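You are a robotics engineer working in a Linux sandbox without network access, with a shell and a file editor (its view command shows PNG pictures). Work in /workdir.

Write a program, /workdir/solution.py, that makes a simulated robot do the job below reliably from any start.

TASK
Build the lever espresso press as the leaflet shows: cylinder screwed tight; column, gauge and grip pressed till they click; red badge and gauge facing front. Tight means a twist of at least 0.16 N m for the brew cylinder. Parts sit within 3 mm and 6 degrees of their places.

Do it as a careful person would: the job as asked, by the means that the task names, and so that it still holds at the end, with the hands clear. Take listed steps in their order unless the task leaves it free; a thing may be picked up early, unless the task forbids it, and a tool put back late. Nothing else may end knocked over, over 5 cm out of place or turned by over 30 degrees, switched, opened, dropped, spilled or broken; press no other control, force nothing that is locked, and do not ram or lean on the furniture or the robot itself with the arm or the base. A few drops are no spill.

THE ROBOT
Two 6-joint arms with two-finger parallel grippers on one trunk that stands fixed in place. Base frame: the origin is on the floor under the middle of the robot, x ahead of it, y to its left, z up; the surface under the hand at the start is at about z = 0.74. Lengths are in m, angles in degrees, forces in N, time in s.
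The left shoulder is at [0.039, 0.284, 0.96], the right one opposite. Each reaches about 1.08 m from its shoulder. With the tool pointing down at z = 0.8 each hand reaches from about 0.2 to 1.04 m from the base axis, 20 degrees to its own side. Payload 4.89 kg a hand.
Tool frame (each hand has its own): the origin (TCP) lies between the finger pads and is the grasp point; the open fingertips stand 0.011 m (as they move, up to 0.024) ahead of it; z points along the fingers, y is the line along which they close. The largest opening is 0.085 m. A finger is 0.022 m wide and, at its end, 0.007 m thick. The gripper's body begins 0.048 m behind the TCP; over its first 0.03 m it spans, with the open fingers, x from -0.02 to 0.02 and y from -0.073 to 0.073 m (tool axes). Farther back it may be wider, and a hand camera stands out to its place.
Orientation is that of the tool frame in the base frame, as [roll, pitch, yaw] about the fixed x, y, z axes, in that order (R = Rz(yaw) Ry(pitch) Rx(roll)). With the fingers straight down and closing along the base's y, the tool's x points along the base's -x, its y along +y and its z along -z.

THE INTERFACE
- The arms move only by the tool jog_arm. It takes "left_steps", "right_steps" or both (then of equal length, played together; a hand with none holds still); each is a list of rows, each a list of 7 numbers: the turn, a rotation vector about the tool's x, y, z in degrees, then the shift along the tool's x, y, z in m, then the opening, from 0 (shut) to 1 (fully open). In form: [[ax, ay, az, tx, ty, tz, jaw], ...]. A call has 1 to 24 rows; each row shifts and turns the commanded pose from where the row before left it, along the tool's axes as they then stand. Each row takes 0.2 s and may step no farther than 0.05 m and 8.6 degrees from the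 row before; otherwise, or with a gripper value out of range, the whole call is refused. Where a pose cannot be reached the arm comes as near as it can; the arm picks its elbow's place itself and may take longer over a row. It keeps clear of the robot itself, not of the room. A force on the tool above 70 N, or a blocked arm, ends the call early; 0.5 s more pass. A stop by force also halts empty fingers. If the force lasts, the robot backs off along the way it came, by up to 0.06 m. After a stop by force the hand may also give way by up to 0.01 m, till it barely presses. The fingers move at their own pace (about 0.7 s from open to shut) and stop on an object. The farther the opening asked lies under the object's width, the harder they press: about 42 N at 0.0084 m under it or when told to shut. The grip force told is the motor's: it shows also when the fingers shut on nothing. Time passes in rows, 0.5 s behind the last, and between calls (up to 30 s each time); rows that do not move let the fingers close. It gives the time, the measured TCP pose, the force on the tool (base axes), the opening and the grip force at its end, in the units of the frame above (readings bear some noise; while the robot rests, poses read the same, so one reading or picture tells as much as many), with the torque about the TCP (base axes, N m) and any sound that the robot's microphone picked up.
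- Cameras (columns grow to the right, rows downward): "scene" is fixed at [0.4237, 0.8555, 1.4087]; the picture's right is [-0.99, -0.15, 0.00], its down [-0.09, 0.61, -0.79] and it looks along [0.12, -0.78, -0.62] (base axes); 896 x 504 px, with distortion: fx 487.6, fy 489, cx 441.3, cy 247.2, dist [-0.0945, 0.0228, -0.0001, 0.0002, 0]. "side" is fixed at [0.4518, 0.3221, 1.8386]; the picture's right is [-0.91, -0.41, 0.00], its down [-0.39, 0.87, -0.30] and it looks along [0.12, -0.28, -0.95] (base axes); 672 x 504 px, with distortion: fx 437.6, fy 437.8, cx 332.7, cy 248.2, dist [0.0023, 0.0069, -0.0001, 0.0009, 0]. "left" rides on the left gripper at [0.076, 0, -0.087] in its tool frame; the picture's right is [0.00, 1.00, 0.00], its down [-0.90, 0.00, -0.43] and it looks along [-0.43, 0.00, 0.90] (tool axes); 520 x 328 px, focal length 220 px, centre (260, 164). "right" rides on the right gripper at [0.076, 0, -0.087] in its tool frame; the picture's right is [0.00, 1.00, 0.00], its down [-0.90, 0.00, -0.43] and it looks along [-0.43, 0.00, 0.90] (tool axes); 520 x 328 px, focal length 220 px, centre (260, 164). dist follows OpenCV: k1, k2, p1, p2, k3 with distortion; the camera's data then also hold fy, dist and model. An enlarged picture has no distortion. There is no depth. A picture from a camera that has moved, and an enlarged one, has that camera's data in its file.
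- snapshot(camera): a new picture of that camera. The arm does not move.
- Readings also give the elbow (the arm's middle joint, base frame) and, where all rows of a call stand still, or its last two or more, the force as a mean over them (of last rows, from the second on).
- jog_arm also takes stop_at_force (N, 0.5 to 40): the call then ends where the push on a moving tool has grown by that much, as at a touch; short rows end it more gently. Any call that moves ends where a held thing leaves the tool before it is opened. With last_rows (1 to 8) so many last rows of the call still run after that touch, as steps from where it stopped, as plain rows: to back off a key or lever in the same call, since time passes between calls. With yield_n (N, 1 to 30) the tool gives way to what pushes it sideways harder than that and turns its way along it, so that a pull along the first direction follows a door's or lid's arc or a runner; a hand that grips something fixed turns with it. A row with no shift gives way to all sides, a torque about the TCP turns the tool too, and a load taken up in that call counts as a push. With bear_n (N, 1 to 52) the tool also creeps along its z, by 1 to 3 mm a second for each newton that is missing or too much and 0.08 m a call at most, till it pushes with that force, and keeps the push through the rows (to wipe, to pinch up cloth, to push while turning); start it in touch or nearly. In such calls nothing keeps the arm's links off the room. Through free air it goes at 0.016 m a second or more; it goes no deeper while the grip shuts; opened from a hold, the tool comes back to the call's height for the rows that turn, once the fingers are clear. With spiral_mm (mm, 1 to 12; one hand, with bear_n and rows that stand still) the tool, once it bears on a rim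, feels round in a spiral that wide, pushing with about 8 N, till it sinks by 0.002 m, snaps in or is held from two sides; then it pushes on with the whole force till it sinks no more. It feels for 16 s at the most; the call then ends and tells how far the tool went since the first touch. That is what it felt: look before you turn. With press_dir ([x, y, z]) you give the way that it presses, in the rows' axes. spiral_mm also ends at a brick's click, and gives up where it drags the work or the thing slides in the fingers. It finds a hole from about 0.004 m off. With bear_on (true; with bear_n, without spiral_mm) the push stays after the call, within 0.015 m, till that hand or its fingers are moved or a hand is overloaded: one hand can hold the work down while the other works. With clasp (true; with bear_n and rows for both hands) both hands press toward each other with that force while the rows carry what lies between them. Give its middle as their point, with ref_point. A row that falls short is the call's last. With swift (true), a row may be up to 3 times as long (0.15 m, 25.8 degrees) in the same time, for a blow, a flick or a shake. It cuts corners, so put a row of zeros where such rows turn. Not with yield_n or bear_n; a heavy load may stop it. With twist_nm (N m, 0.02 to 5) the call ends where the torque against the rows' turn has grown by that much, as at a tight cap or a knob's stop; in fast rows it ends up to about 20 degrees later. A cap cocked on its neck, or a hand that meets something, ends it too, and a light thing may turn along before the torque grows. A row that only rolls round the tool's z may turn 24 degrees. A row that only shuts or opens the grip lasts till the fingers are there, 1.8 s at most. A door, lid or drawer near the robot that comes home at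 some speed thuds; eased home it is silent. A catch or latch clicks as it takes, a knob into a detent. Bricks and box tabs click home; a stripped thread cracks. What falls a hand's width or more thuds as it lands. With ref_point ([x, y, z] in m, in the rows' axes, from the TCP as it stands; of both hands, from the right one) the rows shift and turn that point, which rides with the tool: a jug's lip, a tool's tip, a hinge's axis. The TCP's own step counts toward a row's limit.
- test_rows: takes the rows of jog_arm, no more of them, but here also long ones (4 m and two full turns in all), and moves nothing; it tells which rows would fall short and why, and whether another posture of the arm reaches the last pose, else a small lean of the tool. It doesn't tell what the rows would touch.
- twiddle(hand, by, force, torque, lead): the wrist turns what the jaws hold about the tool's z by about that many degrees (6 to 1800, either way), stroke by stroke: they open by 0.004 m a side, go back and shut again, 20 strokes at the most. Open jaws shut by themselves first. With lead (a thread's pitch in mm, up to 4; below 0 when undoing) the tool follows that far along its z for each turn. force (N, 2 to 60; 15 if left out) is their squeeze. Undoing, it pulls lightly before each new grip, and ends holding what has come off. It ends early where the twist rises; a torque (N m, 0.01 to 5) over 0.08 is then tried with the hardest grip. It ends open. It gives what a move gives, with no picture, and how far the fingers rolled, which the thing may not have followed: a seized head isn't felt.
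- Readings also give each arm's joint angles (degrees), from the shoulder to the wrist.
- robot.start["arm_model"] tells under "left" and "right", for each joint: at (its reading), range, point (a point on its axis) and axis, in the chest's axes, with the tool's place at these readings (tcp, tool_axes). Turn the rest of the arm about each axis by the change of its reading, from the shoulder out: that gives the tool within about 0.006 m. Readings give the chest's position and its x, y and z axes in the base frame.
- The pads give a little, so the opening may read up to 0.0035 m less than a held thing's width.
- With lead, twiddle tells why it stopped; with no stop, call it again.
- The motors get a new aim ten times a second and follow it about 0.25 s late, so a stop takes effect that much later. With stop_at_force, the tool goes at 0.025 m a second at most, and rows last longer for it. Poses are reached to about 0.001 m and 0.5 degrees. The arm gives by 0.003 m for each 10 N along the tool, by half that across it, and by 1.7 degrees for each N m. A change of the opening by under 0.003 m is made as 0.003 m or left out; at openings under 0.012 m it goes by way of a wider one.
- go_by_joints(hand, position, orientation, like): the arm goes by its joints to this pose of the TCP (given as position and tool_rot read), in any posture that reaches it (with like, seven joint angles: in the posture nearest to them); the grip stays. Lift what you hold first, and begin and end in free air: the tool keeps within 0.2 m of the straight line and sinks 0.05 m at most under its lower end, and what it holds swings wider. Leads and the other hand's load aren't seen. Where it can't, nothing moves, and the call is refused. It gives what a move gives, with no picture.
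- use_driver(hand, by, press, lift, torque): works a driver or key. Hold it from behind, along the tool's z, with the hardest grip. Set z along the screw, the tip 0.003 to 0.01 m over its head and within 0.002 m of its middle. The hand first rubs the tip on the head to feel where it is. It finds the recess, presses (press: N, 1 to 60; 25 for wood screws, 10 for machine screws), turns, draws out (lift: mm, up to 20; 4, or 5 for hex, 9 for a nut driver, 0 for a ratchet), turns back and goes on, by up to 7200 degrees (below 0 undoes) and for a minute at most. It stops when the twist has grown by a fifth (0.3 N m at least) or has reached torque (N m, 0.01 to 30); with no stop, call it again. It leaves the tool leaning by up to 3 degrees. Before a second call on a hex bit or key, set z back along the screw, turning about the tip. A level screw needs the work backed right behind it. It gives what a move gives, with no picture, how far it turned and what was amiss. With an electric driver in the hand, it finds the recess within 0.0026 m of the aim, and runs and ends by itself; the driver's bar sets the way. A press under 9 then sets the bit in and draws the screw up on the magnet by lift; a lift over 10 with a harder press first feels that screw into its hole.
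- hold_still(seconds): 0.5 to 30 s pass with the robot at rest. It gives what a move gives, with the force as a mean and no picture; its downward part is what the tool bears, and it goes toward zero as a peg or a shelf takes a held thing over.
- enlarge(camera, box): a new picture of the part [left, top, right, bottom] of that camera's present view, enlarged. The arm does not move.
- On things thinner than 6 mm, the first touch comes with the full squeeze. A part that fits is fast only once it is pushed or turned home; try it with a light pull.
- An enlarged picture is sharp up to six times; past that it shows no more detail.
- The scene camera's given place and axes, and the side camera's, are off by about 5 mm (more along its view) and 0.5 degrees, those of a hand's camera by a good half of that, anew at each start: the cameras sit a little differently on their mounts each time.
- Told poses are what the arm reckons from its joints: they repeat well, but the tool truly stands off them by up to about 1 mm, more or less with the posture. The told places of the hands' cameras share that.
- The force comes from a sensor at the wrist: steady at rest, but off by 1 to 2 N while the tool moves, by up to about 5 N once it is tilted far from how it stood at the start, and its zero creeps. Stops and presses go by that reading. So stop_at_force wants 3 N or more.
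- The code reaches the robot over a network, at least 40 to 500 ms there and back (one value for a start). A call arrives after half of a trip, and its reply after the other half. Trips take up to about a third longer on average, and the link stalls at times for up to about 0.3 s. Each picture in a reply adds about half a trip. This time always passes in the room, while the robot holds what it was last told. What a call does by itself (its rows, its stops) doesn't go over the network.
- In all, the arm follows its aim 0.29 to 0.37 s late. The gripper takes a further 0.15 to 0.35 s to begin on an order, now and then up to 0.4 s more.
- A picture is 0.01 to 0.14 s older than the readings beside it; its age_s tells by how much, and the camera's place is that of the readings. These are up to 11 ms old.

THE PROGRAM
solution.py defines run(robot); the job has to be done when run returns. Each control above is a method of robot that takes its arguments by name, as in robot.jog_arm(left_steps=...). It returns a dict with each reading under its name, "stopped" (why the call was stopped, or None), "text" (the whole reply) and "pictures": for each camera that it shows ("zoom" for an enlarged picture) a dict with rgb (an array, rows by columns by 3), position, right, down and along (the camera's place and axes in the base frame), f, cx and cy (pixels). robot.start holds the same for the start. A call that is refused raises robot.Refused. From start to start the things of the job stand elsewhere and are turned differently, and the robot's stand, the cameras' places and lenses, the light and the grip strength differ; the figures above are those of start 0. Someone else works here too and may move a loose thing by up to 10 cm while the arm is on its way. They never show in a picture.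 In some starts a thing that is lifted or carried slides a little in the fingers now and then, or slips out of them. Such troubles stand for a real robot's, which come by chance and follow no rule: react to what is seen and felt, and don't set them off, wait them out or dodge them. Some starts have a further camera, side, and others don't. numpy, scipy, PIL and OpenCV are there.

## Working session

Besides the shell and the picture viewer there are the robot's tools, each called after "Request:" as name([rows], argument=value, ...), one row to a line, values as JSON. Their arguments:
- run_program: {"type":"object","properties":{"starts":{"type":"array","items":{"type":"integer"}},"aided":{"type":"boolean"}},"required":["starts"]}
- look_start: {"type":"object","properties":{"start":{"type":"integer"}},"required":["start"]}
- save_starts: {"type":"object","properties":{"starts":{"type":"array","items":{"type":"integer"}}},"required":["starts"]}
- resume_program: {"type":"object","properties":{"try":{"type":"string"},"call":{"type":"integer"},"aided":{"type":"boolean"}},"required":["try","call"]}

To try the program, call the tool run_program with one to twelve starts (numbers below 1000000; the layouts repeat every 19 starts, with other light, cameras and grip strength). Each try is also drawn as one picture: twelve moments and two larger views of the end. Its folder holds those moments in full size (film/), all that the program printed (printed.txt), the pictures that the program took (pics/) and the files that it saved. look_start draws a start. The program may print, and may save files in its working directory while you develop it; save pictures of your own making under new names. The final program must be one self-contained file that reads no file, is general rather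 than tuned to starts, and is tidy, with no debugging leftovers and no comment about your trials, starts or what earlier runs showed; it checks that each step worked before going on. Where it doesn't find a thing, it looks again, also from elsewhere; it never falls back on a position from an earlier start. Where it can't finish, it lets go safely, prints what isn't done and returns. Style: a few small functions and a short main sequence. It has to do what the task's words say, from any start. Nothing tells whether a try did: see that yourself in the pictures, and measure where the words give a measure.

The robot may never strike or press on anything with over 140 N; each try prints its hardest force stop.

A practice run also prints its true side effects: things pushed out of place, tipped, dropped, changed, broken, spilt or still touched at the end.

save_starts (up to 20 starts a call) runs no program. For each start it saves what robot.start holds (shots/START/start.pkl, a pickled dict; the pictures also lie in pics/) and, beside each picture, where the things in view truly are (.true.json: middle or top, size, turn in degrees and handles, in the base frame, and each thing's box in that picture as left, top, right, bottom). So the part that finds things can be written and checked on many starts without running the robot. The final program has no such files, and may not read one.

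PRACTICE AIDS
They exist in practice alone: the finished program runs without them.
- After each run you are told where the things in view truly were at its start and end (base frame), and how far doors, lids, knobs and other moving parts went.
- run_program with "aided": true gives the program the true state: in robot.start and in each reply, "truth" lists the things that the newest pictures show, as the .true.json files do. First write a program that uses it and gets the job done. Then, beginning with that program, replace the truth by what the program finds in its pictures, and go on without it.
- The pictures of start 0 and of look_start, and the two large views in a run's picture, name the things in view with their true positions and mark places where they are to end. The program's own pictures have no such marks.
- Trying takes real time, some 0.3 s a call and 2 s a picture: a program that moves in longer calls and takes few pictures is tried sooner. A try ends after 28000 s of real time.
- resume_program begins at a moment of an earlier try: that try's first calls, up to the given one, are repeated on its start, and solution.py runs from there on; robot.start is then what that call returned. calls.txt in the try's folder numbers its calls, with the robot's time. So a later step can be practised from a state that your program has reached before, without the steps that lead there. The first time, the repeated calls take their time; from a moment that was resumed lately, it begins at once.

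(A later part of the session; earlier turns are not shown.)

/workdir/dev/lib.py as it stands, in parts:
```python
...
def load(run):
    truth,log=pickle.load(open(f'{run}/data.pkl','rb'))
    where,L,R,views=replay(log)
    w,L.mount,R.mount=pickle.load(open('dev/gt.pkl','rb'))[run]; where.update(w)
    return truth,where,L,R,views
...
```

Request:
run_program(starts=[11,12,13,14,15,16,17,18], aided=true)

```text
start 11: the program ran to its end; ended at 357 s after 151 calls; force stops 0; side effects: none; picture: runs/021_start11/film.png
truly, at the start (base frame, m): press foot middle [0.563, 0.029, 0.765], turned 84.0 degrees; drip pan middle [0.418, 0.443, 0.757], turned -176.0 degrees; drip grate middle [0.481, 0.269, 0.753], turned -109.0 degrees; enamel beaker middle [0.478, 0.124, 0.765], turned -174.0 degrees; brew arm middle [0.712, 0.282, 0.764], turned 9.0 degrees; press basket middle [0.461, -0.144, 0.764], turned 52.0 degrees; shower plate middle [0.44, -0.222, 0.752], turned -79.0 degrees; heat sleeve middle [0.654, -0.378, 0.761], turned -2.0 degrees; piston middle [0.515, -0.254, 0.782], turned 113.0 degrees; lever middle [0.642, -0.219, 0.759], turned 2.0 degrees; hinge pin middle [0.698, -0.291, 0.758], turned -178.0 degrees; column middle [0.612, 0.236, 0.766], turned 166.0 degrees; brew cylinder middle [0.451, -0.379, 0.773], turned -105.0 degrees; pressure gauge middle [0.594, -0.232, 0.758], turned 180.0 degrees; lever grip middle [0.693, -0.17, 0.762], turned 2.0 degrees; lever board middle [0.585, -0.237, 0.749], turned -88.0 degrees
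truly, at the end (base frame, m): press foot middle [0.563, 0.029, 0.765], turned 84.0 degrees; drip pan middle [0.418, 0.443, 0.757], turned -176.0 degrees; drip grate middle [0.481, 0.269, 0.753], turned -109.0 degrees; enamel beaker middle [0.478, 0.124, 0.765], turned -174.0 degrees; brew arm middle [0.712, 0.282, 0.764], turned 9.0 degrees; press basket middle [0.461, -0.144, 0.764], turned 52.0 degrees; shower plate middle [0.44, -0.222, 0.752], turned -79.0 degrees; heat sleeve middle [0.654, -0.378, 0.761], turned -2.0 degrees; piston middle [0.515, -0.254, 0.782], turned 113.0 degrees; lever middle [0.642, -0.219, 0.759], turned 2.0 degrees; hinge pin middle [0.698, -0.291, 0.758], turned -178.0 degrees; column middle [0.612, 0.236, 0.766], turned 166.0 degrees; brew cylinder middle [0.451, -0.379, 0.773], turned -105.0 degrees; pressure gauge middle [0.594, -0.232, 0.758], turned 180.0 degrees; lever grip middle [0.693, -0.17, 0.762], turned 2.0 degrees; press leaflet middle [0.894, -0.169, 0.873], turned -100.0 degrees
table [0.74 0.01] WRONG sleeve views 2 pin views 2

start 12: the program ran to its end; ended at 324 s after 156 calls; force stops 0; side effects: none; picture: runs/021_start12/film.png
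truly, at the start (base frame, m): press foot middle [0.595, 0.087, 0.765], turned 84.0 degrees; drip pan middle [0.427, 0.447, 0.757], turned -148.0 degrees; drip grate middle [0.362, 0.346, 0.753], turned 101.0 degrees; enamel beaker middle [0.384, 0.218, 0.774], turned -43.0 degrees; brew arm middle [0.548, 0.298, 0.766], turned -158.0 degrees; press basket middle [0.386, -0.177, 0.762], turned -29.0 degrees; shower plate middle [0.443, -0.277, 0.753], turned -101.0 degrees; heat sleeve middle [0.519, -0.108, 0.763], turned -133.0 degrees; piston middle [0.509, -0.279, 0.782], turned -180.0 degrees; lever middle [0.593, -0.227, 0.759], turned 0.0 degrees; hinge pin middle [0.647, -0.301, 0.758], turned -180.0 degrees; column middle [0.535, 0.433, 0.765], turned 138.0 degrees; brew cylinder middle [0.428, -0.359, 0.777], turned 94.0 degrees; pressure gauge middle [0.498, -0.343, 0.758], turned 154.0 degrees; lever grip middle [0.646, -0.179, 0.762], turned 0.0 degrees; lever board middle [0.535, -0.243, 0.749], turned -90.0 degrees
truly, at the end (base frame, m): press foot middle [0.595, 0.087, 0.765], turned 84.0 degrees; drip pan middle [0.427, 0.447, 0.757], turned -148.0 degrees; drip grate middle [0.362, 0.346, 0.753], turned 101.0 degrees; enamel beaker middle [0.384, 0.218, 0.774], turned -43.0 degrees; brew arm middle [0.548, 0.298, 0.766], turned -158.0 degrees; press basket middle [0.386, -0.177, 0.762], turned -29.0 degrees; shower plate middle [0.443, -0.277, 0.753], turned -101.0 degrees; heat sleeve middle [0.519, -0.108, 0.763], turned -133.0 degrees; piston middle [0.509, -0.279, 0.782], turned -180.0 degrees; lever middle [0.593, -0.227, 0.759], turned 0.0 degrees; hinge pin middle [0.647, -0.301, 0.758], turned -180.0 degrees; column middle [0.535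, 0.433, 0.765], turned 138.0 degrees; brew cylinder middle [0.428, -0.359, 0.777], turned 94.0 degrees; pressure gauge middle [0.498, -0.343, 0.758], turned 154.0 degrees; lever grip middle [0.646, -0.179, 0.762], turned 0.0 degrees; press leaflet middle [0.859, -0.136, 0.873], turned -75.0 degrees
table [0.69 0.02] WRONG

start 13: the program ran to its end; ended at 280 s after 149 calls; force stops 0; side effects: none; picture: runs/021_start13/film.png
truly, at the start (base frame, m): press foot middle [0.602, -0.01, 0.765], turned 78.0 degrees; drip pan middle [0.487, 0.411, 0.757], turned 104.0 degrees; drip grate middle [0.517, 0.258, 0.753], turned -45.0 degrees; enamel beaker middle [0.629, 0.348, 0.774], turned 22.0 degrees; brew arm middle [0.689, 0.177, 0.766], turned 5.0 degrees; press basket middle [0.609, -0.163, 0.764], turned 105.0 degrees; shower plate middle [0.512, -0.209, 0.753], turned 79.0 degrees; heat sleeve middle [0.604, -0.263, 0.764], turned -175.0 degrees; piston middle [0.637, -0.449, 0.754], turned 163.0 degrees; lever middle [0.673, -0.232, 0.759], turned -4.0 degrees; hinge pin middle [0.72, -0.31, 0.758], turned 176.0 degrees; column middle [0.682, 0.423, 0.766], turned 97.0 degrees; brew cylinder middle [0.507, -0.297, 0.777], turned 33.0 degrees; pressure gauge middle [0.763, -0.368, 0.753], turned -162.0 degrees; lever grip middle [0.73, -0.189, 0.762], turned -4.0 degrees; frame board middle [0.62, 0.305, 0.757], turned -89.0 degrees
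truly, at the end (base frame, m): press foot middle [0.602, -0.01, 0.765], turned 78.0 degrees; drip pan middle [0.487, 0.411, 0.757], turned 104.0 degrees; drip grate middle [0.517, 0.258, 0.753], turned -45.0 degrees; enamel beaker middle [0.629, 0.348, 0.774], turned 22.0 degrees; brew arm middle [0.689, 0.177, 0.766], turned 5.0 degrees; press basket middle [0.609, -0.163, 0.764], turned 105.0 degrees; shower plate middle [0.512, -0.209, 0.753], turned 79.0 degrees; heat sleeve middle [0.604, -0.263, 0.764], turned -175.0 degrees; piston middle [0.637, -0.449, 0.754], turned 163.0 degrees; lever middle [0.673, -0.232, 0.759], turned -4.0 degrees; hinge pin middle [0.72, -0.31, 0.758], turned 176.0 degrees; column middle [0.682, 0.423, 0.766], turned 97.0 degrees; brew cylinder middle [0.507, -0.297, 0.777], turned 33.0 degrees; pressure gauge middle [0.763, -0.368, 0.753], turned -162.0 degrees; lever grip middle [0.73, -0.189, 0.762], turned -4.0 degrees; press leaflet middle [0.901, -0.243, 0.873], turned -90.0 degrees
table [0.79 0.06] WRONG piston:831 leaflet:182 piston views 2 gauge views 2 pin views 2

start 14: the program ran to its end; ended at 310 s after 153 calls; force stops 0; side effects: none; picture: runs/021_start14/film.png
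truly, at the start (base frame, m): press foot middle [0.577, 0.017, 0.765], turned 106.0 degrees; drip pan middle [0.503, 0.446, 0.757], turned -120.0 degrees; drip grate middle [0.472, 0.334, 0.753], turned -90.0 degrees; enamel beaker middle [0.491, 0.233, 0.774], turned 116.0 degrees; brew arm middle [0.616, 0.284, 0.766], turned -90.0 degrees; press basket middle [0.42, -0.124, 0.76], turned -94.0 degrees; shower plate middle [0.422, -0.2, 0.753], turned 81.0 degrees; heat sleeve middle [0.551, -0.189, 0.764], turned -93.0 degrees; piston middle [0.567, -0.3, 0.782], turned -131.0 degrees; lever middle [0.615, -0.265, 0.759], turned -3.0 degrees; hinge pin middle [0.663, -0.342, 0.758], turned 177.0 degrees; column middle [0.689, 0.383, 0.766], turned -175.0 degrees; brew cylinder middle [0.427, -0.349, 0.777], turned -32.0 degrees; pressure gauge middle [0.511, -0.36, 0.758], turned -171.0 degrees; lever grip middle [0.67, -0.221, 0.762], turned -3.0 degrees; lever board middle [0.556, -0.278, 0.749], turned -93.0 degrees
truly, at the end (base frame, m): press foot middle [0.577, 0.017, 0.765], turned 106.0 degrees; drip pan middle [0.503, 0.446, 0.757], turned -120.0 degrees; drip grate middle [0.472, 0.334, 0.753], turned -90.0 degrees; enamel beaker middle [0.491, 0.233, 0.774], turned 116.0 degrees; brew arm middle [0.616, 0.284, 0.766], turned -90.0 degrees; press basket middle [0.42, -0.124, 0.76], turned -94.0 degrees; shower plate middle [0.422, -0.2, 0.753], turned 81.0 degrees; heat sleeve middle [0.551, -0.189, 0.764], turned -93.0 degrees; piston middle [0.567, -0.3, 0.782], turned -131.0 degrees; lever middle [0.615, -0.265, 0.759], turned -3.0 degrees; hinge pin middle [0.663, -0.342, 0.758], turned 177.0 degrees; column middle [0.689, 0.383, 0.766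], turned -175.0 degrees; brew cylinder middle [0.427, -0.349, 0.777], turned -32.0 degrees; pressure gauge middle [0.511, -0.36, 0.758], turned -171.0 degrees; lever grip middle [0.67, -0.221, 0.762], turned -3.0 degrees; lever board middle [0.556, -0.278, 0.749], turned -93.0 degrees
table [0.74 0.04] WRONG pin views 2

start 15: the program ran to its end; ended at 280 s after 151 calls; force stops 0; side effects: none; picture: runs/021_start15/film.png
truly, at the start (base frame, m): press foot middle [0.586, 0.027, 0.765], turned -87.0 degrees; drip pan middle [0.438, 0.44, 0.757], turned -8.0 degrees; drip grate middle [0.522, 0.407, 0.753], turned -19.0 degrees; enamel beaker middle [0.414, 0.286, 0.774], turned 165.0 degrees; brew arm middle [0.569, 0.196, 0.767], turned 117.0 degrees; press basket middle [0.65, -0.366, 0.76], turned 52.0 degrees; shower plate middle [0.468, -0.224, 0.753], turned -87.0 degrees; heat sleeve middle [0.554, -0.137, 0.764], turned -87.0 degrees; piston middle [0.552, -0.207, 0.782], turned -1.0 degrees; lever middle [0.625, -0.206, 0.759], turned 3.0 degrees; hinge pin middle [0.681, -0.277, 0.758], turned -177.0 degrees; column middle [0.678, 0.366, 0.765], turned 103.0 degrees; brew cylinder middle [0.484, -0.353, 0.777], turned -75.0 degrees; pressure gauge middle [0.581, -0.284, 0.758], turned 46.0 degrees; lever grip middle [0.676, -0.156, 0.762], turned 3.0 degrees; lever board middle [0.568, -0.224, 0.749], turned -87.0 degrees
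truly, at the end (base frame, m): press foot middle [0.586, 0.027, 0.765], turned -87.0 degrees; drip pan middle [0.438, 0.44, 0.757], turned -8.0 degrees; drip grate middle [0.522, 0.407, 0.753], turned -19.0 degrees; enamel beaker middle [0.414, 0.286, 0.774], turned 165.0 degrees; brew arm middle [0.569, 0.196, 0.767], turned 117.0 degrees; press basket middle [0.65, -0.366, 0.76], turned 52.0 degrees; shower plate middle [0.468, -0.224, 0.753], turned -87.0 degrees; heat sleeve middle [0.554, -0.137, 0.764], turned -87.0 degrees; piston middle [0.552, -0.207, 0.782], turned -1.0 degrees; lever middle [0.625, -0.206, 0.759], turned 3.0 degrees; hinge pin middle [0.681, -0.277, 0.758], turned -177.0 degrees; column middle [0.678, 0.366, 0.765], turned 103.0 degrees; brew cylinder middle [0.484, -0.353, 0.777], turned -75.0 degrees; pressure gauge middle [0.581, -0.284, 0.758], turned 46.0 degrees; lever grip middle [0.676, -0.156, 0.762], turned 3.0 degrees; press leaflet middle [0.894, -0.158, 0.873], turned -77.0 degrees
table [0.74 0.05] WRONG basket views 2 pin views 2

start 16: the program ran to its end; ended at 310 s after 148 calls; force stops 0; side effects: none; picture: runs/021_start16/film.png
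truly, at the start (base frame, m): press foot middle [0.575, 0.025, 0.765], turned -86.0 degrees; drip pan middle [0.405, 0.354, 0.757], turned 63.0 degrees; drip grate middle [0.512, 0.231, 0.753], turned 78.0 degrees; enamel beaker middle [0.404, 0.199, 0.774], turned 124.0 degrees; brew arm middle [0.66, 0.197, 0.766], turned 30.0 degrees; press basket middle [0.426, -0.161, 0.764], turned -90.0 degrees; shower plate middle [0.374, -0.246, 0.75], turned 116.0 degrees; heat sleeve middle [0.508, -0.125, 0.764], turned 117.0 degrees; piston middle [0.528, -0.263, 0.782], turned -9.0 degrees; lever middle [0.584, -0.236, 0.759], turned 0.0 degrees; hinge pin middle [0.637, -0.311, 0.758], turned 180.0 degrees; column middle [0.644, 0.393, 0.766], turned -13.0 degrees; brew cylinder middle [0.436, -0.352, 0.777], turned -91.0 degrees; pressure gauge middle [0.526, -0.369, 0.758], turned 93.0 degrees; lever grip middle [0.637, -0.189, 0.762], turned 0.0 degrees; frame board middle [0.523, 0.301, 0.757], turned -85.0 degrees
truly, at the end (base frame, m): press foot middle [0.575, 0.025, 0.765], turned -86.0 degrees; drip pan middle [0.405, 0.354, 0.757], turned 63.0 degrees; drip grate middle [0.512, 0.231, 0.753], turned 78.0 degrees; enamel beaker middle [0.404, 0.199, 0.774], turned 124.0 degrees; brew arm middle [0.66, 0.197, 0.766], turned 30.0 degrees; press basket middle [0.426, -0.161, 0.764], turned -90.0 degrees; shower plate middle [0.374, -0.246, 0.75], turned 116.0 degrees; heat sleeve middle [0.508, -0.125, 0.764], turned 117.0 degrees; piston middle [0.528, -0.263, 0.782], turned -9.0 degrees; lever middle [0.584, -0.236, 0.759], turned 0.0 degrees; hinge pin middle [0.637, -0.311, 0.758], turned 180.0 degrees; column middle [0.644, 0.393, 0.766], turned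 -13.0 degrees; brew cylinder middle [0.436, -0.352, 0.777], turned -91.0 degrees; pressure gauge middle [0.526, -0.369, 0.758], turned 93.0 degrees; lever grip middle [0.637, -0.189, 0.762], turned 0.0 degrees; press leaflet middle [0.826, -0.259, 0.873], turned -98.0 degrees
table [0.69 0.08] WRONG gauge:18 plate views 2 cylinder views 2 gauge views 2 pin views 1

start 17: the program ran to its end; ended at 340 s after 151 calls; force stops 0; side effects: none; picture: runs/021_start17/film.png
truly, at the start (base frame, m): press foot middle [0.716, 0.042, 0.765], turned 95.0 degrees; drip pan middle [0.485, 0.382, 0.757], turned -125.0 degrees; drip grate middle [0.56, 0.241, 0.753], turned 4.0 degrees; enamel beaker middle [0.496, 0.116, 0.765], turned -157.0 degrees; brew arm middle [0.715, 0.238, 0.766], turned 32.0 degrees; press basket middle [0.523, -0.208, 0.764], turned -92.0 degrees; shower plate middle [0.536, -0.285, 0.753], turned -24.0 degrees; heat sleeve middle [0.607, -0.175, 0.764], turned -62.0 degrees; piston middle [0.608, -0.301, 0.782], turned -92.0 degrees; lever middle [0.679, -0.287, 0.759], turned -2.0 degrees; hinge pin middle [0.729, -0.363, 0.758], turned 178.0 degrees; column middle [0.76, 0.399, 0.762], turned -174.0 degrees; brew cylinder middle [0.521, -0.383, 0.777], turned -92.0 degrees; pressure gauge middle [0.656, -0.422, 0.758], turned 174.0 degrees; lever grip middle [0.733, -0.242, 0.762], turned -2.0 degrees; frame board middle [0.596, 0.284, 0.757], turned -95.0 degrees
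truly, at the end (base frame, m): press foot middle [0.716, 0.042, 0.765], turned 95.0 degrees; drip pan middle [0.485, 0.382, 0.757], turned -125.0 degrees; drip grate middle [0.56, 0.241, 0.753], turned 4.0 degrees; enamel beaker middle [0.496, 0.116, 0.765], turned -157.0 degrees; brew arm middle [0.715, 0.238, 0.766], turned 32.0 degrees; press basket middle [0.523, -0.208, 0.764], turned -92.0 degrees; shower plate middle [0.536, -0.285, 0.753], turned -24.0 degrees; heat sleeve middle [0.607, -0.175, 0.764], turned -62.0 degrees; piston middle [0.608, -0.301, 0.782], turned -92.0 degrees; lever middle [0.679, -0.287, 0.759], turned -2.0 degrees; hinge pin middle [0.729, -0.363, 0.758], turned 178.0 degrees; column middle [0.76, 0.399, 0.762], turned -174.0 degrees; brew cylinder middle [0.521, -0.383, 0.777], turned -92.0 degrees; pressure gauge middle [0.656, -0.422, 0.758], turned 174.0 degrees; lever grip middle [0.733, -0.242, 0.762], turned -2.0 degrees; lever board middle [0.62, -0.301, 0.749], turned -92.0 degrees
table [ 0.79 -0.03] WRONG column views 2 pin views 2

start 18: the program ran to its end; ended at 294 s after 144 calls; force stops 0; side effects: none; picture: runs/021_start18/film.png
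truly, at the start (base frame, m): press foot middle [0.762, 0.018, 0.765], turned -91.0 degrees; drip pan middle [0.855, 0.357, 0.755], turned 1.0 degrees; drip grate middle [0.625, 0.379, 0.753], turned -81.0 degrees; enamel beaker middle [0.519, 0.21, 0.765], turned 93.0 degrees; brew arm middle [0.749, 0.221, 0.766], turned -17.0 degrees; press basket middle [0.635, -0.12, 0.764], turned -95.0 degrees; shower plate middle [0.602, -0.205, 0.753], turned 18.0 degrees; heat sleeve middle [0.724, -0.13, 0.764], turned -95.0 degrees; piston middle [0.692, -0.268, 0.782], turned 167.0 degrees; lever middle [0.785, -0.208, 0.759], turned -5.0 degrees; hinge pin middle [0.831, -0.287, 0.758], turned 175.0 degrees; column middle [0.811, 0.442, 0.762], turned 88.0 degrees; brew cylinder middle [0.559, -0.349, 0.772], turned -156.0 degrees; pressure gauge middle [0.7, -0.332, 0.758], turned -106.0 degrees; lever grip middle [0.842, -0.166, 0.762], turned -5.0 degrees; frame board middle [0.707, 0.291, 0.757], turned -88.0 degrees
truly, at the end (base frame, m): press foot middle [0.762, 0.018, 0.765], turned -91.0 degrees; drip pan middle [0.855, 0.357, 0.755], turned 1.0 degrees; drip grate middle [0.625, 0.379, 0.753], turned -81.0 degrees; enamel beaker middle [0.519, 0.21, 0.765], turned 93.0 degrees; brew arm middle [0.749, 0.221, 0.766], turned -17.0 degrees; press basket middle [0.635, -0.12, 0.764], turned -95.0 degrees; shower plate middle [0.602, -0.205, 0.753], turned 18.0 degrees; heat sleeve middle [0.724, -0.13, 0.764], turned -95.0 degrees; piston middle [0.692, -0.268, 0.782], turned 167.0 degrees; lever middle [0.785, -0.208, 0.759], turned -5.0 degrees; hinge pin middle [0.831, -0.287, 0.758], turned 175.0 degrees; column middle [0.811, 0.442, 0.762], turned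 88.0 degrees; brew cylinder middle [0.559, -0.349, 0.772], turned -156.0 degrees; pressure gauge middle [0.7, -0.332, 0.758], turned -106.0 degrees; lever grip middle [0.842, -0.166, 0.762], turned -5.0 degrees; lever board middle [0.726, -0.219, 0.749], turned -95.0 degrees
table [0.89 0.01] WRONG pan views 1 gauge views 2 pin views 2 grip views 2
```

```bash
cd /workdir; ls shots/11/pics; python3 - <<'E'
import json,glob,pickle
for n in range(19):
    names={}
    for f in glob.glob(f'shots/{n}/pics/*.true.json'):
        d=json.load(open(f))
        for t in (d if isinstance(d,list) else d.get('things',d)): names[t['name']]=t
    if n==0: print(list(names))
    s=pickle.load(open(f'shots/{n}/start.pkl','rb'))
    print(n,[ (k,names[k]['centre'][:2],names[k]['yaw']) for k in names if k in('press leaflet','lever board','frame board') or 'table' in k], s['chest_position'] if 'chest_position' in s else [k for k in s if 'chest' in k], list(s['pictures']))
E
```

```text
000_left.json
000_left.png
000_left.true.json
000_right.json
000_right.png
000_right.true.json
000_scene.json
000_scene.png
000_scene.true.json
000_side.json
000_side.png
000_side.true.json
['press foot', 'drip pan', 'drip grate', 'enamel beaker', 'brew arm', 'press basket', 'shower plate', 'heat sleeve', 'piston', 'lever', 'hinge pin', 'column', 'brew cylinder', 'pressure gauge', 'lever grip', 'frame board']
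0 [('frame board', [0.67, 0.31], -93.0)] ['chest position', 'chest axes'] ['scene', 'right', 'left', 'side']
1 [('lever board', [0.714, -0.251], -89.0)] ['chest position', 'chest axes'] ['scene', 'right', 'left', 'side']
2 [('lever board', [0.732, -0.235], -86.0)] ['chest position', 'chest axes'] ['scene', 'right', 'left', 'side']
3 [('frame board', [0.588, 0.302], -92.0)] ['chest position', 'chest axes'] ['scene', 'right', 'left', 'side']
4 [('frame board', [0.646, 0.314], -82.0)] ['chest position', 'chest axes'] ['scene', 'right', 'left', 'side']
5 [('frame board', [0.667, 0.311], -89.0)] ['chest position', 'chest axes'] ['scene', 'right', 'left', 'side']
6 [('frame board', [0.708, 0.186], -89.0)] ['chest position', 'chest axes'] ['scene', 'right', 'left', 'side']
7 [('lever board', [0.525, -0.287], -95.0)] ['chest position', 'chest axes'] ['scene', 'right', 'left', 'side']
8 [('frame board', [0.632, 0.227], -87.0)] ['chest position', 'chest axes'] ['scene', 'right', 'left', 'side']
9 [('press leaflet', [0.725, -0.209], -75.0)] ['chest position', 'chest axes'] ['scene', 'right', 'left', 'side']
10 [('lever board', [0.505, -0.24], -90.0)] ['chest position', 'chest axes'] ['scene', 'right', 'left', 'side']
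11 [('lever board', [0.585, -0.237], -88.0)] ['chest position', 'chest axes'] ['scene', 'right', 'left', 'side']
12 [('lever board', [0.535, -0.243], -90.0)] ['chest position', 'chest axes'] ['scene', 'right', 'left', 'side']
13 [('frame board', [0.62, 0.305], -89.0)] ['chest position', 'chest axes'] ['scene', 'right', 'left', 'side']
14 [('lever board', [0.556, -0.278], -93.0)] ['chest position', 'chest axes'] ['scene', 'right', 'left', 'side']
15 [('lever board', [0.568, -0.224], -87.0)] ['chest position', 'chest axes'] ['scene', 'right', 'left', 'side']
16 [('frame board', [0.523, 0.301], -85.0)] ['chest position', 'chest axes'] ['scene', 'right', 'left', 'side']
17 [('frame board', [0.596, 0.284], -95.0)] ['chest position', 'chest axes'] ['scene', 'right', 'left', 'side']
18 [('frame board', [0.707, 0.291], -88.0)] ['chest position', 'chest axes'] ['scene', 'right', 'left', 'side']
```

Request:
run_program(starts=[19,21,22,23,24,25,26,27,28,29], aided=true)

```text
start 19: the program ran to its end; ended at 319 s after 149 calls; force stops 0; side effects: none; picture: runs/022_start19/film.png
truly, at the start (base frame, m): press foot middle [0.715, 0.055, 0.765], turned -104.0 degrees; drip pan middle [0.656, 0.421, 0.757], turned 158.0 degrees; drip grate middle [0.533, 0.433, 0.75], turned 114.0 degrees; enamel beaker middle [0.465, 0.251, 0.765], turned 85.0 degrees; brew arm middle [0.801, 0.232, 0.766], turned 23.0 degrees; press basket middle [0.507, -0.113, 0.762], turned -32.0 degrees; shower plate middle [0.688, -0.353, 0.753], turned 128.0 degrees; heat sleeve middle [0.625, -0.1, 0.762], turned -7.0 degrees; piston middle [0.668, -0.261, 0.782], turned 152.0 degrees; lever middle [0.713, -0.224, 0.759], turned 0.0 degrees; hinge pin middle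 [0.766, -0.298, 0.758], turned -180.0 degrees; column middle [0.661, 0.284, 0.766], turned -153.0 degrees; brew cylinder middle [0.567, -0.219, 0.777], turned 158.0 degrees; pressure gauge middle [0.805, -0.369, 0.754], turned -142.0 degrees; lever grip middle [0.766, -0.177, 0.762], turned 0.0 degrees; lever board middle [0.655, -0.24, 0.749], turned -90.0 degrees
truly, at the end (base frame, m): press foot middle [0.715, 0.055, 0.765], turned -104.0 degrees; drip pan middle [0.656, 0.421, 0.757], turned 158.0 degrees; drip grate middle [0.533, 0.433, 0.75], turned 114.0 degrees; enamel beaker middle [0.465, 0.251, 0.765], turned 85.0 degrees; brew arm middle [0.801, 0.232, 0.766], turned 23.0 degrees; press basket middle [0.507, -0.113, 0.762], turned -32.0 degrees; shower plate middle [0.688, -0.353, 0.753], turned 128.0 degrees; heat sleeve middle [0.625, -0.1, 0.762], turned -7.0 degrees; piston middle [0.668, -0.261, 0.782], turned 152.0 degrees; lever middle [0.713, -0.224, 0.759], turned 0.0 degrees; hinge pin middle [0.766, -0.298, 0.758], turned -180.0 degrees; column middle [0.661, 0.284, 0.766], turned -153.0 degrees; brew cylinder middle [0.567, -0.219, 0.777], turned 158.0 degrees; pressure gauge middle [0.805, -0.369, 0.754], turned -142.0 degrees; lever grip middle [0.766, -0.177, 0.762], turned 0.0 degrees; press leaflet middle [1.002, -0.195, 0.873], turned -101.0 degrees
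table [0.84 0.01] WRONG arm views 2 gauge views 2 pin views 2

start 21: the program ran to its end; ended at 269 s after 138 calls; force stops 0; side effects: none; picture: runs/022_start21/film.png
truly, at the start (base frame, m): press foot middle [0.705, 0.034, 0.765], turned -107.0 degrees; drip pan middle [0.585, 0.444, 0.756], turned 158.0 degrees; drip grate middle [0.769, 0.423, 0.749], turned -95.0 degrees; enamel beaker middle [0.591, 0.133, 0.765], turned -19.0 degrees; brew arm middle [0.82, 0.258, 0.766], turned 68.0 degrees; press basket middle [0.813, -0.357, 0.764], turned -115.0 degrees; shower plate middle [0.646, -0.202, 0.753], turned -70.0 degrees; heat sleeve middle [0.655, -0.123, 0.764], turned 170.0 degrees; piston middle [0.735, -0.056, 0.763], turned -177.0 degrees; lever middle [0.789, -0.216, 0.759], turned 4.0 degrees; hinge pin middle [0.846, -0.287, 0.758], turned -176.0 degrees; column middle [0.651, 0.384, 0.766], turned -39.0 degrees; brew cylinder middle [0.61, -0.381, 0.773], turned -87.0 degrees; pressure gauge middle [0.704, -0.357, 0.758], turned 42.0 degrees; lever grip middle [0.839, -0.166, 0.762], turned 3.0 degrees; frame board middle [0.693, 0.3, 0.757], turned -95.0 degrees
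truly, at the end (base frame, m): press foot middle [0.705, 0.034, 0.765], turned -107.0 degrees; drip pan middle [0.585, 0.444, 0.756], turned 158.0 degrees; drip grate middle [0.769, 0.423, 0.749], turned -95.0 degrees; enamel beaker middle [0.591, 0.133, 0.765], turned -19.0 degrees; brew arm middle [0.82, 0.258, 0.766], turned 68.0 degrees; press basket middle [0.813, -0.357, 0.764], turned -115.0 degrees; shower plate middle [0.646, -0.202, 0.753], turned -70.0 degrees; heat sleeve middle [0.655, -0.123, 0.764], turned 170.0 degrees; piston middle [0.735, -0.056, 0.763], turned -177.0 degrees; lever middle [0.789, -0.216, 0.759], turned 4.0 degrees; hinge pin middle [0.846, -0.287, 0.758], turned -176.0 degrees; column middle [0.651, 0.384, 0.766], turned -39.0 degrees; brew cylinder middle [0.61, -0.381, 0.773], turned -87.0 degrees; pressure gauge middle [0.704, -0.357, 0.758], turned 42.0 degrees; lever grip middle [0.839, -0.166, 0.762], turned 3.0 degrees; lever board middle [0.732, -0.236, 0.749], turned -86.0 degrees
table [0.88 0.01] WRONG grate views 2 arm views 2 basket views 2 piston views 2 gauge views 2 pin views 2 grip views 1

start 22: the program ran to its end; ended at 303 s after 149 calls; force stops 0; side effects: none; picture: runs/022_start22/film.png
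truly, at the start (base frame, m): press foot middle [0.511, 0.034, 0.765], turned -81.0 degrees; drip pan middle [0.457, 0.41, 0.757], turned 173.0 degrees; drip grate middle [0.521, 0.275, 0.753], turned -137.0 degrees; enamel beaker middle [0.484, 0.181, 0.774], turned -107.0 degrees; brew arm middle [0.673, 0.215, 0.766], turned -130.0 degrees; press basket middle [0.473, -0.124, 0.764], turned -93.0 degrees; shower plate middle [0.638, -0.38, 0.752], turned 125.0 degrees; heat sleeve middle [0.574, -0.146, 0.764], turned -98.0 degrees; piston middle [0.565, -0.248, 0.782], turned -88.0 degrees; lever middle [0.634, -0.229, 0.759], turned 2.0 degrees; hinge pin middle [0.69, -0.301, 0.758], turned -177.0 degrees; column middle [0.671, 0.33, 0.766], turned 85.0 degrees; brew cylinder middle [0.478, -0.291, 0.777], turned -98.0 degrees; pressure gauge middle [0.552, -0.307, 0.76], turned -138.0 degrees; lever grip middle [0.685, -0.18, 0.762], turned 2.0 degrees; lever board middle [0.577, -0.248, 0.749], turned -88.0 degrees
truly, at the end (base frame, m): press foot middle [0.511, 0.034, 0.765], turned -81.0 degrees; drip pan middle [0.457, 0.41, 0.757], turned 173.0 degrees; drip grate middle [0.521, 0.275, 0.753], turned -137.0 degrees; enamel beaker middle [0.484, 0.181, 0.774], turned -107.0 degrees; brew arm middle [0.673, 0.215, 0.766], turned -130.0 degrees; press basket middle [0.473, -0.124, 0.764], turned -93.0 degrees; shower plate middle [0.638, -0.38, 0.752], turned 125.0 degrees; heat sleeve middle [0.574, -0.146, 0.764], turned -98.0 degrees; piston middle [0.565, -0.248, 0.782], turned -88.0 degrees; lever middle [0.634, -0.229, 0.759], turned 2.0 degrees; hinge pin middle [0.69, -0.301, 0.758], turned -177.0 degrees; column middle [0.671, 0.33,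 0.766], turned 85.0 degrees; brew cylinder middle [0.478, -0.291, 0.777], turned -98.0 degrees; pressure gauge middle [0.552, -0.307, 0.76], turned -138.0 degrees; lever grip middle [0.685, -0.18, 0.762], turned 2.0 degrees; lever board middle [0.577, -0.248, 0.749], turned -88.0 degrees
table [0.75 0.04] WRONG plate views 1 pin views 2

start 23: the program ran to its end; ended at 333 s after 148 calls; force stops 0; side effects: none; picture: runs/022_start23/film.png
truly, at the start (base frame, m): press foot middle [0.657, 0.007, 0.765], turned -114.0 degrees; drip pan middle [0.509, 0.359, 0.757], turned 49.0 degrees; drip grate middle [0.638, 0.294, 0.753], turned 141.0 degrees; enamel beaker middle [0.54, 0.201, 0.774], turned -141.0 degrees; brew arm middle [0.797, 0.221, 0.766], turned -39.0 degrees; press basket middle [0.514, -0.175, 0.764], turned 16.0 degrees; shower plate middle [0.552, -0.241, 0.753], turned -89.0 degrees; heat sleeve middle [0.643, -0.175, 0.764], turned 172.0 degrees; piston middle [0.64, -0.244, 0.782], turned -89.0 degrees; lever middle [0.71, -0.226, 0.759], turned 1.0 degrees; hinge pin middle [0.764, -0.299, 0.758], turned -179.0 degrees; column middle [0.738, 0.362, 0.766], turned 151.0 degrees; brew cylinder middle [0.597, -0.33, 0.777], turned 131.0 degrees; pressure gauge middle [0.805, -0.357, 0.756], turned 66.0 degrees; lever grip middle [0.761, -0.178, 0.762], turned 1.0 degrees; frame board middle [0.646, 0.314, 0.757], turned -82.0 degrees
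truly, at the end (base frame, m): press foot middle [0.657, 0.007, 0.765], turned -114.0 degrees; drip pan middle [0.509, 0.359, 0.757], turned 49.0 degrees; drip grate middle [0.638, 0.294, 0.753], turned 141.0 degrees; enamel beaker middle [0.54, 0.201, 0.774], turned -141.0 degrees; brew arm middle [0.797, 0.221, 0.766], turned -39.0 degrees; press basket middle [0.514, -0.175, 0.764], turned 16.0 degrees; shower plate middle [0.552, -0.241, 0.753], turned -89.0 degrees; heat sleeve middle [0.643, -0.175, 0.764], turned 172.0 degrees; piston middle [0.64, -0.244, 0.782], turned -89.0 degrees; lever middle [0.71, -0.226, 0.759], turned 1.0 degrees; hinge pin middle [0.764, -0.299, 0.758], turned -179.0 degrees; column middle [0.738, 0.362, 0.766], turned 151.0 degrees; brew cylinder middle [0.597, -0.33, 0.777], turned 131.0 degrees; pressure gauge middle [0.805, -0.357, 0.756], turned 66.0 degrees; lever grip middle [0.761, -0.178, 0.762], turned 1.0 degrees; press leaflet middle [0.951, -0.143, 0.873], turned -91.0 degrees
table [0.83 0.01] WRONG arm views 2 gauge views 2 pin views 2

start 24: the program ran to its end; ended at 323 s after 145 calls; force stops 0; side effects: none; picture: runs/022_start24/film.png
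truly, at the start (base frame, m): press foot middle [0.67, 0.026, 0.765], turned 91.0 degrees; drip pan middle [0.544, 0.428, 0.757], turned -67.0 degrees; drip grate middle [0.543, 0.294, 0.753], turned -134.0 degrees; enamel beaker middle [0.587, 0.119, 0.765], turned -171.0 degrees; brew arm middle [0.747, 0.187, 0.766], turned 179.0 degrees; press basket middle [0.539, -0.12, 0.764], turned 1.0 degrees; shower plate middle [0.521, -0.301, 0.753], turned 16.0 degrees; heat sleeve middle [0.654, -0.144, 0.764], turned -91.0 degrees; piston middle [0.539, -0.195, 0.782], turned 154.0 degrees; lever middle [0.72, -0.218, 0.759], turned -1.0 degrees; hinge pin middle [0.771, -0.293, 0.758], turned 179.0 degrees; column middle [0.762, 0.456, 0.765], turned -134.0 degrees; brew cylinder middle [0.622, -0.342, 0.777], turned 163.0 degrees; pressure gauge middle [0.681, -0.325, 0.758], turned -1.0 degrees; lever grip middle [0.774, -0.172, 0.762], turned -1.0 degrees; lever board middle [0.662, -0.232, 0.749], turned -91.0 degrees
truly, at the end (base frame, m): press foot middle [0.67, 0.026, 0.765], turned 91.0 degrees; drip pan middle [0.544, 0.428, 0.757], turned -67.0 degrees; drip grate middle [0.543, 0.294, 0.753], turned -134.0 degrees; enamel beaker middle [0.587, 0.119, 0.765], turned -171.0 degrees; brew arm middle [0.747, 0.187, 0.766], turned 179.0 degrees; press basket middle [0.539, -0.12, 0.764], turned 1.0 degrees; shower plate middle [0.521, -0.301, 0.753], turned 16.0 degrees; heat sleeve middle [0.654, -0.144, 0.764], turned -91.0 degrees; piston middle [0.539, -0.195, 0.782], turned 154.0 degrees; lever middle [0.72, -0.218, 0.759], turned -1.0 degrees; hinge pin middle [0.771, -0.293, 0.758], turned 179.0 degrees; column middle [0.762, 0.456, 0.765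], turned -134.0 degrees; brew cylinder middle [0.622, -0.342, 0.777], turned 163.0 degrees; pressure gauge middle [0.681, -0.325, 0.758], turned -1.0 degrees; lever grip middle [0.774, -0.172, 0.762], turned -1.0 degrees; lever board middle [0.662, -0.232, 0.749], turned -91.0 degrees
table [0.84 0.01] WRONG column views 2 gauge views 2 lever views 2 pin views 2 grip views 2

start 25: the program ran to its end; ended at 302 s after 134 calls; force stops 0; side effects: none; picture: runs/022_start25/film.png
truly, at the start (base frame, m): press foot middle [0.761, -0.073, 0.765], turned 1.0 degrees; drip pan middle [0.712, 0.314, 0.757], turned 42.0 degrees; drip grate middle [0.606, 0.14, 0.753], turned 98.0 degrees; enamel beaker middle [0.55, 0.072, 0.769], turned -166.0 degrees; brew arm middle [0.723, 0.137, 0.766], turned -3.0 degrees; press basket middle [0.631, -0.224, 0.764], turned -144.0 degrees; shower plate middle [0.598, -0.35, 0.753], turned -167.0 degrees; heat sleeve middle [0.713, -0.264, 0.764], turned -96.0 degrees; piston middle [0.676, -0.349, 0.782], turned -120.0 degrees; lever middle [0.773, -0.343, 0.759], turned -6.0 degrees; hinge pin middle [0.818, -0.423, 0.758], turned 174.0 degrees; column middle [0.821, 0.283, 0.766], turned -158.0 degrees; brew cylinder middle [0.597, -0.463, 0.777], turned -81.0 degrees; pressure gauge middle [0.688, -0.412, 0.758], turned -93.0 degrees; lever grip middle [0.831, -0.302, 0.762], turned -6.0 degrees; frame board middle [0.708, 0.186, 0.757], turned -89.0 degrees
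truly, at the end (base frame, m): press foot middle [0.761, -0.073, 0.765], turned 1.0 degrees; drip pan middle [0.712, 0.314, 0.757], turned 42.0 degrees; drip grate middle [0.606, 0.14, 0.753], turned 98.0 degrees; enamel beaker middle [0.55, 0.072, 0.769], turned -166.0 degrees; brew arm middle [0.723, 0.137, 0.766], turned -3.0 degrees; press basket middle [0.631, -0.224, 0.764], turned -144.0 degrees; shower plate middle [0.598, -0.35, 0.753], turned -167.0 degrees; heat sleeve middle [0.713, -0.264, 0.764], turned -96.0 degrees; piston middle [0.676, -0.349, 0.782], turned -120.0 degrees; lever middle [0.773, -0.343, 0.759], turned -6.0 degrees; hinge pin middle [0.818, -0.423, 0.758], turned 174.0 degrees; column middle [0.821, 0.283, 0.766], turned -158.0 degrees; brew cylinder middle [0.597, -0.463, 0.777], turned -81.0 degrees; pressure gauge middle [0.688, -0.412, 0.758], turned -93.0 degrees; lever grip middle [0.831, -0.302, 0.762], turned -6.0 degrees; lever board middle [0.714, -0.353, 0.749], turned -96.0 degrees
table [0.88 0.06] WRONG column views 2 cylinder views 2 piston views 1 gauge views 1 lever views 1 pin views 2 grip views 2

start 26: the program ran to its end; ended at 282 s after 141 calls; force stops 0; side effects: none; picture: runs/022_start26/film.png
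truly, at the start (base frame, m): press foot middle [0.488, -0.006, 0.765], turned -6.0 degrees; drip pan middle [0.369, 0.352, 0.757], turned -176.0 degrees; drip grate middle [0.403, 0.261, 0.753], turned -86.0 degrees; enamel beaker middle [0.409, 0.173, 0.774], turned -86.0 degrees; brew arm middle [0.656, 0.16, 0.764], turned 44.0 degrees; press basket middle [0.425, -0.198, 0.764], turned 144.0 degrees; shower plate middle [0.506, -0.285, 0.753], turned 98.0 degrees; heat sleeve middle [0.532, -0.169, 0.764], turned 25.0 degrees; piston middle [0.588, -0.499, 0.754], turned 3.0 degrees; lever middle [0.585, -0.277, 0.759], turned -5.0 degrees; hinge pin middle [0.631, -0.355, 0.758], turned 175.0 degrees; column middle [0.585, 0.415, 0.761], turned 41.0 degrees; brew cylinder middle [0.426, -0.314, 0.777], turned 165.0 degrees; pressure gauge middle [0.532, -0.358, 0.758], turned 176.0 degrees; lever grip middle [0.642, -0.234, 0.762], turned -5.0 degrees; lever board middle [0.526, -0.287, 0.749], turned -95.0 degrees
truly, at the end (base frame, m): press foot middle [0.488, -0.006, 0.765], turned -6.0 degrees; drip pan middle [0.369, 0.352, 0.757], turned -176.0 degrees; drip grate middle [0.403, 0.261, 0.753], turned -86.0 degrees; enamel beaker middle [0.409, 0.173, 0.774], turned -86.0 degrees; brew arm middle [0.656, 0.16, 0.764], turned 44.0 degrees; press basket middle [0.425, -0.198, 0.764], turned 144.0 degrees; shower plate middle [0.506, -0.285, 0.753], turned 98.0 degrees; heat sleeve middle [0.532, -0.169, 0.764], turned 25.0 degrees; piston middle [0.588, -0.499, 0.754], turned 3.0 degrees; lever middle [0.585, -0.277, 0.759], turned -5.0 degrees; hinge pin middle [0.631, -0.355, 0.758], turned 175.0 degrees; column middle [0.585, 0.415, 0.761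], turned 41.0 degrees; brew cylinder middle [0.426, -0.314, 0.777], turned 165.0 degrees; pressure gauge middle [0.532, -0.358, 0.758], turned 176.0 degrees; lever grip middle [0.642, -0.234, 0.762], turned -5.0 degrees; lever board middle [0.526, -0.287, 0.749], turned -95.0 degrees
table [0.7  0.06] WRONG grate:13 piston:854 piston views 1 gauge views 2 lever views 2 pin views 1 grip views 2

start 27: the program ran to its end; ended at 283 s after 136 calls; force stops 0; side effects: none; picture: runs/022_start27/film.png
truly, at the start (base frame, m): press foot middle [0.603, -0.061, 0.765], turned 57.0 degrees; drip pan middle [0.472, 0.349, 0.754], turned -5.0 degrees; drip grate middle [0.574, 0.346, 0.75], turned -90.0 degrees; enamel beaker middle [0.508, 0.099, 0.774], turned -64.0 degrees; brew arm middle [0.699, 0.143, 0.766], turned -87.0 degrees; press basket middle [0.572, -0.447, 0.764], turned 3.0 degrees; shower plate middle [0.532, -0.332, 0.753], turned 32.0 degrees; heat sleeve middle [0.601, -0.222, 0.764], turned 68.0 degrees; piston middle [0.606, -0.361, 0.782], turned 33.0 degrees; lever middle [0.668, -0.326, 0.759], turned 1.0 degrees; hinge pin middle [0.723, -0.399, 0.758], turned -179.0 degrees; column middle [0.583, 0.182, 0.766], turned -173.0 degrees; brew cylinder middle [0.468, -0.455, 0.774], turned -40.0 degrees; pressure gauge middle [0.737, -0.485, 0.753], turned -177.0 degrees; lever grip middle [0.72, -0.277, 0.762], turned 1.0 degrees; frame board middle [0.632, 0.227, 0.757], turned -87.0 degrees
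truly, at the end (base frame, m): press foot middle [0.603, -0.061, 0.765], turned 57.0 degrees; drip pan middle [0.472, 0.349, 0.754], turned -5.0 degrees; drip grate middle [0.574, 0.346, 0.75], turned -90.0 degrees; enamel beaker middle [0.508, 0.099, 0.774], turned -64.0 degrees; brew arm middle [0.699, 0.143, 0.766], turned -87.0 degrees; press basket middle [0.572, -0.447, 0.764], turned 3.0 degrees; shower plate middle [0.532, -0.332, 0.753], turned 32.0 degrees; heat sleeve middle [0.601, -0.222, 0.764], turned 68.0 degrees; piston middle [0.606, -0.361, 0.782], turned 33.0 degrees; lever middle [0.668, -0.326, 0.759], turned 1.0 degrees; hinge pin middle [0.723, -0.399, 0.758], turned -179.0 degrees; column middle [0.583, 0.182, 0.766], turned -173.0 degrees; brew cylinder middle [0.468, -0.455, 0.774], turned -40.0 degrees; pressure gauge middle [0.737, -0.485, 0.753], turned -177.0 degrees; lever grip middle [0.72, -0.277, 0.762], turned 1.0 degrees; lever board middle [0.611, -0.343, 0.749], turned -89.0 degrees
table [0.79 0.04] WRONG gauge:345 arm views 2 basket views 2 cylinder views 2 gauge views 1 lever views 2 pin views 1 grip views 2

start 28: the program ran to its end; ended at 288 s after 145 calls; force stops 0; side effects: none; picture: runs/022_start28/film.png
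truly, at the start (base frame, m): press foot middle [0.366, 0.044, 0.765], turned -77.0 degrees; drip pan middle [0.273, 0.435, 0.757], turned -51.0 degrees; drip grate middle [0.32, 0.31, 0.753], turned -90.0 degrees; enamel beaker middle [0.308, 0.123, 0.765], turned 8.0 degrees; brew arm middle [0.46, 0.285, 0.766], turned 168.0 degrees; press basket middle [0.384, -0.242, 0.764], turned 152.0 degrees; shower plate middle [0.279, -0.237, 0.753], turned 101.0 degrees; heat sleeve middle [0.403, -0.158, 0.764], turned -96.0 degrees; piston middle [0.37, -0.446, 0.754], turned 7.0 degrees; lever middle [0.464, -0.237, 0.759], turned -6.0 degrees; hinge pin middle [0.509, -0.316, 0.758], turned 174.0 degrees; column middle [0.477, 0.458, 0.763], turned 109.0 degrees; brew cylinder middle [0.31, -0.131, 0.777], turned -179.0 degrees; pressure gauge middle [0.484, -0.37, 0.758], turned -69.0 degrees; lever grip middle [0.521, -0.195, 0.762], turned -6.0 degrees; press leaflet middle [0.725, -0.209, 0.873], turned -75.0 degrees
truly, at the end (base frame, m): press foot middle [0.366, 0.044, 0.765], turned -77.0 degrees; drip pan middle [0.273, 0.435, 0.757], turned -51.0 degrees; drip grate middle [0.32, 0.31, 0.753], turned -90.0 degrees; enamel beaker middle [0.308, 0.123, 0.765], turned 8.0 degrees; brew arm middle [0.46, 0.285, 0.766], turned 168.0 degrees; press basket middle [0.384, -0.242, 0.764], turned 152.0 degrees; shower plate middle [0.279, -0.237, 0.753], turned 101.0 degrees; heat sleeve middle [0.403, -0.158, 0.764], turned -96.0 degrees; piston middle [0.37, -0.446, 0.754], turned 7.0 degrees; lever middle [0.464, -0.237, 0.759], turned -6.0 degrees; hinge pin middle [0.509, -0.316, 0.758], turned 174.0 degrees; column middle [0.477, 0.458, 0.763], turned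 109.0 degrees; brew cylinder middle [0.31, -0.131, 0.777], turned -179.0 degrees; pressure gauge middle [0.484, -0.37, 0.758], turned -69.0 degrees; lever grip middle [0.521, -0.195, 0.762], turned -6.0 degrees; press leaflet middle [0.725, -0.209, 0.873], turned -75.0 degrees
table [0.6  0.06] WRONG pan:604 grate:555 piston:839 leaflet:742 pan views 0 grate views 0 piston views 2

start 29: the program ran to its end; ended at 323 s after 152 calls; force stops 0; side effects: none; picture: runs/022_start29/film.png
truly, at the start (base frame, m): press foot middle [0.555, 0.038, 0.765], turned 171.0 degrees; drip pan middle [0.406, 0.442, 0.756], turned 8.0 degrees; drip grate middle [0.403, 0.276, 0.753], turned -84.0 degrees; enamel beaker middle [0.397, 0.122, 0.765], turned -8.0 degrees; brew arm middle [0.586, 0.253, 0.766], turned -17.0 degrees; press basket middle [0.456, -0.358, 0.764], turned 94.0 degrees; shower plate middle [0.424, -0.235, 0.753], turned 150.0 degrees; heat sleeve middle [0.499, -0.121, 0.764], turned 91.0 degrees; piston middle [0.378, -0.159, 0.782], turned 61.0 degrees; lever middle [0.563, -0.224, 0.759], turned 0.0 degrees; hinge pin middle [0.616, -0.298, 0.758], turned -180.0 degrees; column middle [0.545, 0.408, 0.766], turned 116.0 degrees; brew cylinder middle [0.64, -0.38, 0.773], turned 44.0 degrees; pressure gauge middle [0.359, -0.275, 0.757], turned -115.0 degrees; lever grip middle [0.616, -0.177, 0.762], turned 0.0 degrees; lever board middle [0.505, -0.24, 0.749], turned -90.0 degrees
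truly, at the end (base frame, m): press foot middle [0.555, 0.038, 0.765], turned 171.0 degrees; drip pan middle [0.406, 0.442, 0.756], turned 8.0 degrees; drip grate middle [0.403, 0.276, 0.753], turned -84.0 degrees; enamel beaker middle [0.397, 0.122, 0.765], turned -8.0 degrees; brew arm middle [0.586, 0.253, 0.766], turned -17.0 degrees; press basket middle [0.456, -0.358, 0.764], turned 94.0 degrees; shower plate middle [0.424, -0.235, 0.753], turned 150.0 degrees; heat sleeve middle [0.499, -0.121, 0.764], turned 91.0 degrees; piston middle [0.378, -0.159, 0.782], turned 61.0 degrees; lever middle [0.563, -0.224, 0.759], turned 0.0 degrees; hinge pin middle [0.616, -0.298, 0.758], turned -180.0 degrees; column middle [0.545, 0.408, 0.766], turned 116.0 degrees; brew cylinder middle [0.64, -0.38, 0.773], turned 44.0 degrees; pressure gauge middle [0.359, -0.275, 0.757], turned -115.0 degrees; lever grip middle [0.616, -0.177, 0.762], turned 0.0 degrees; press leaflet middle [0.828, -0.237, 0.873], turned -79.0 degrees
table [0.69 0.06] WRONG basket views 2 cylinder views 2 pin views 2
```

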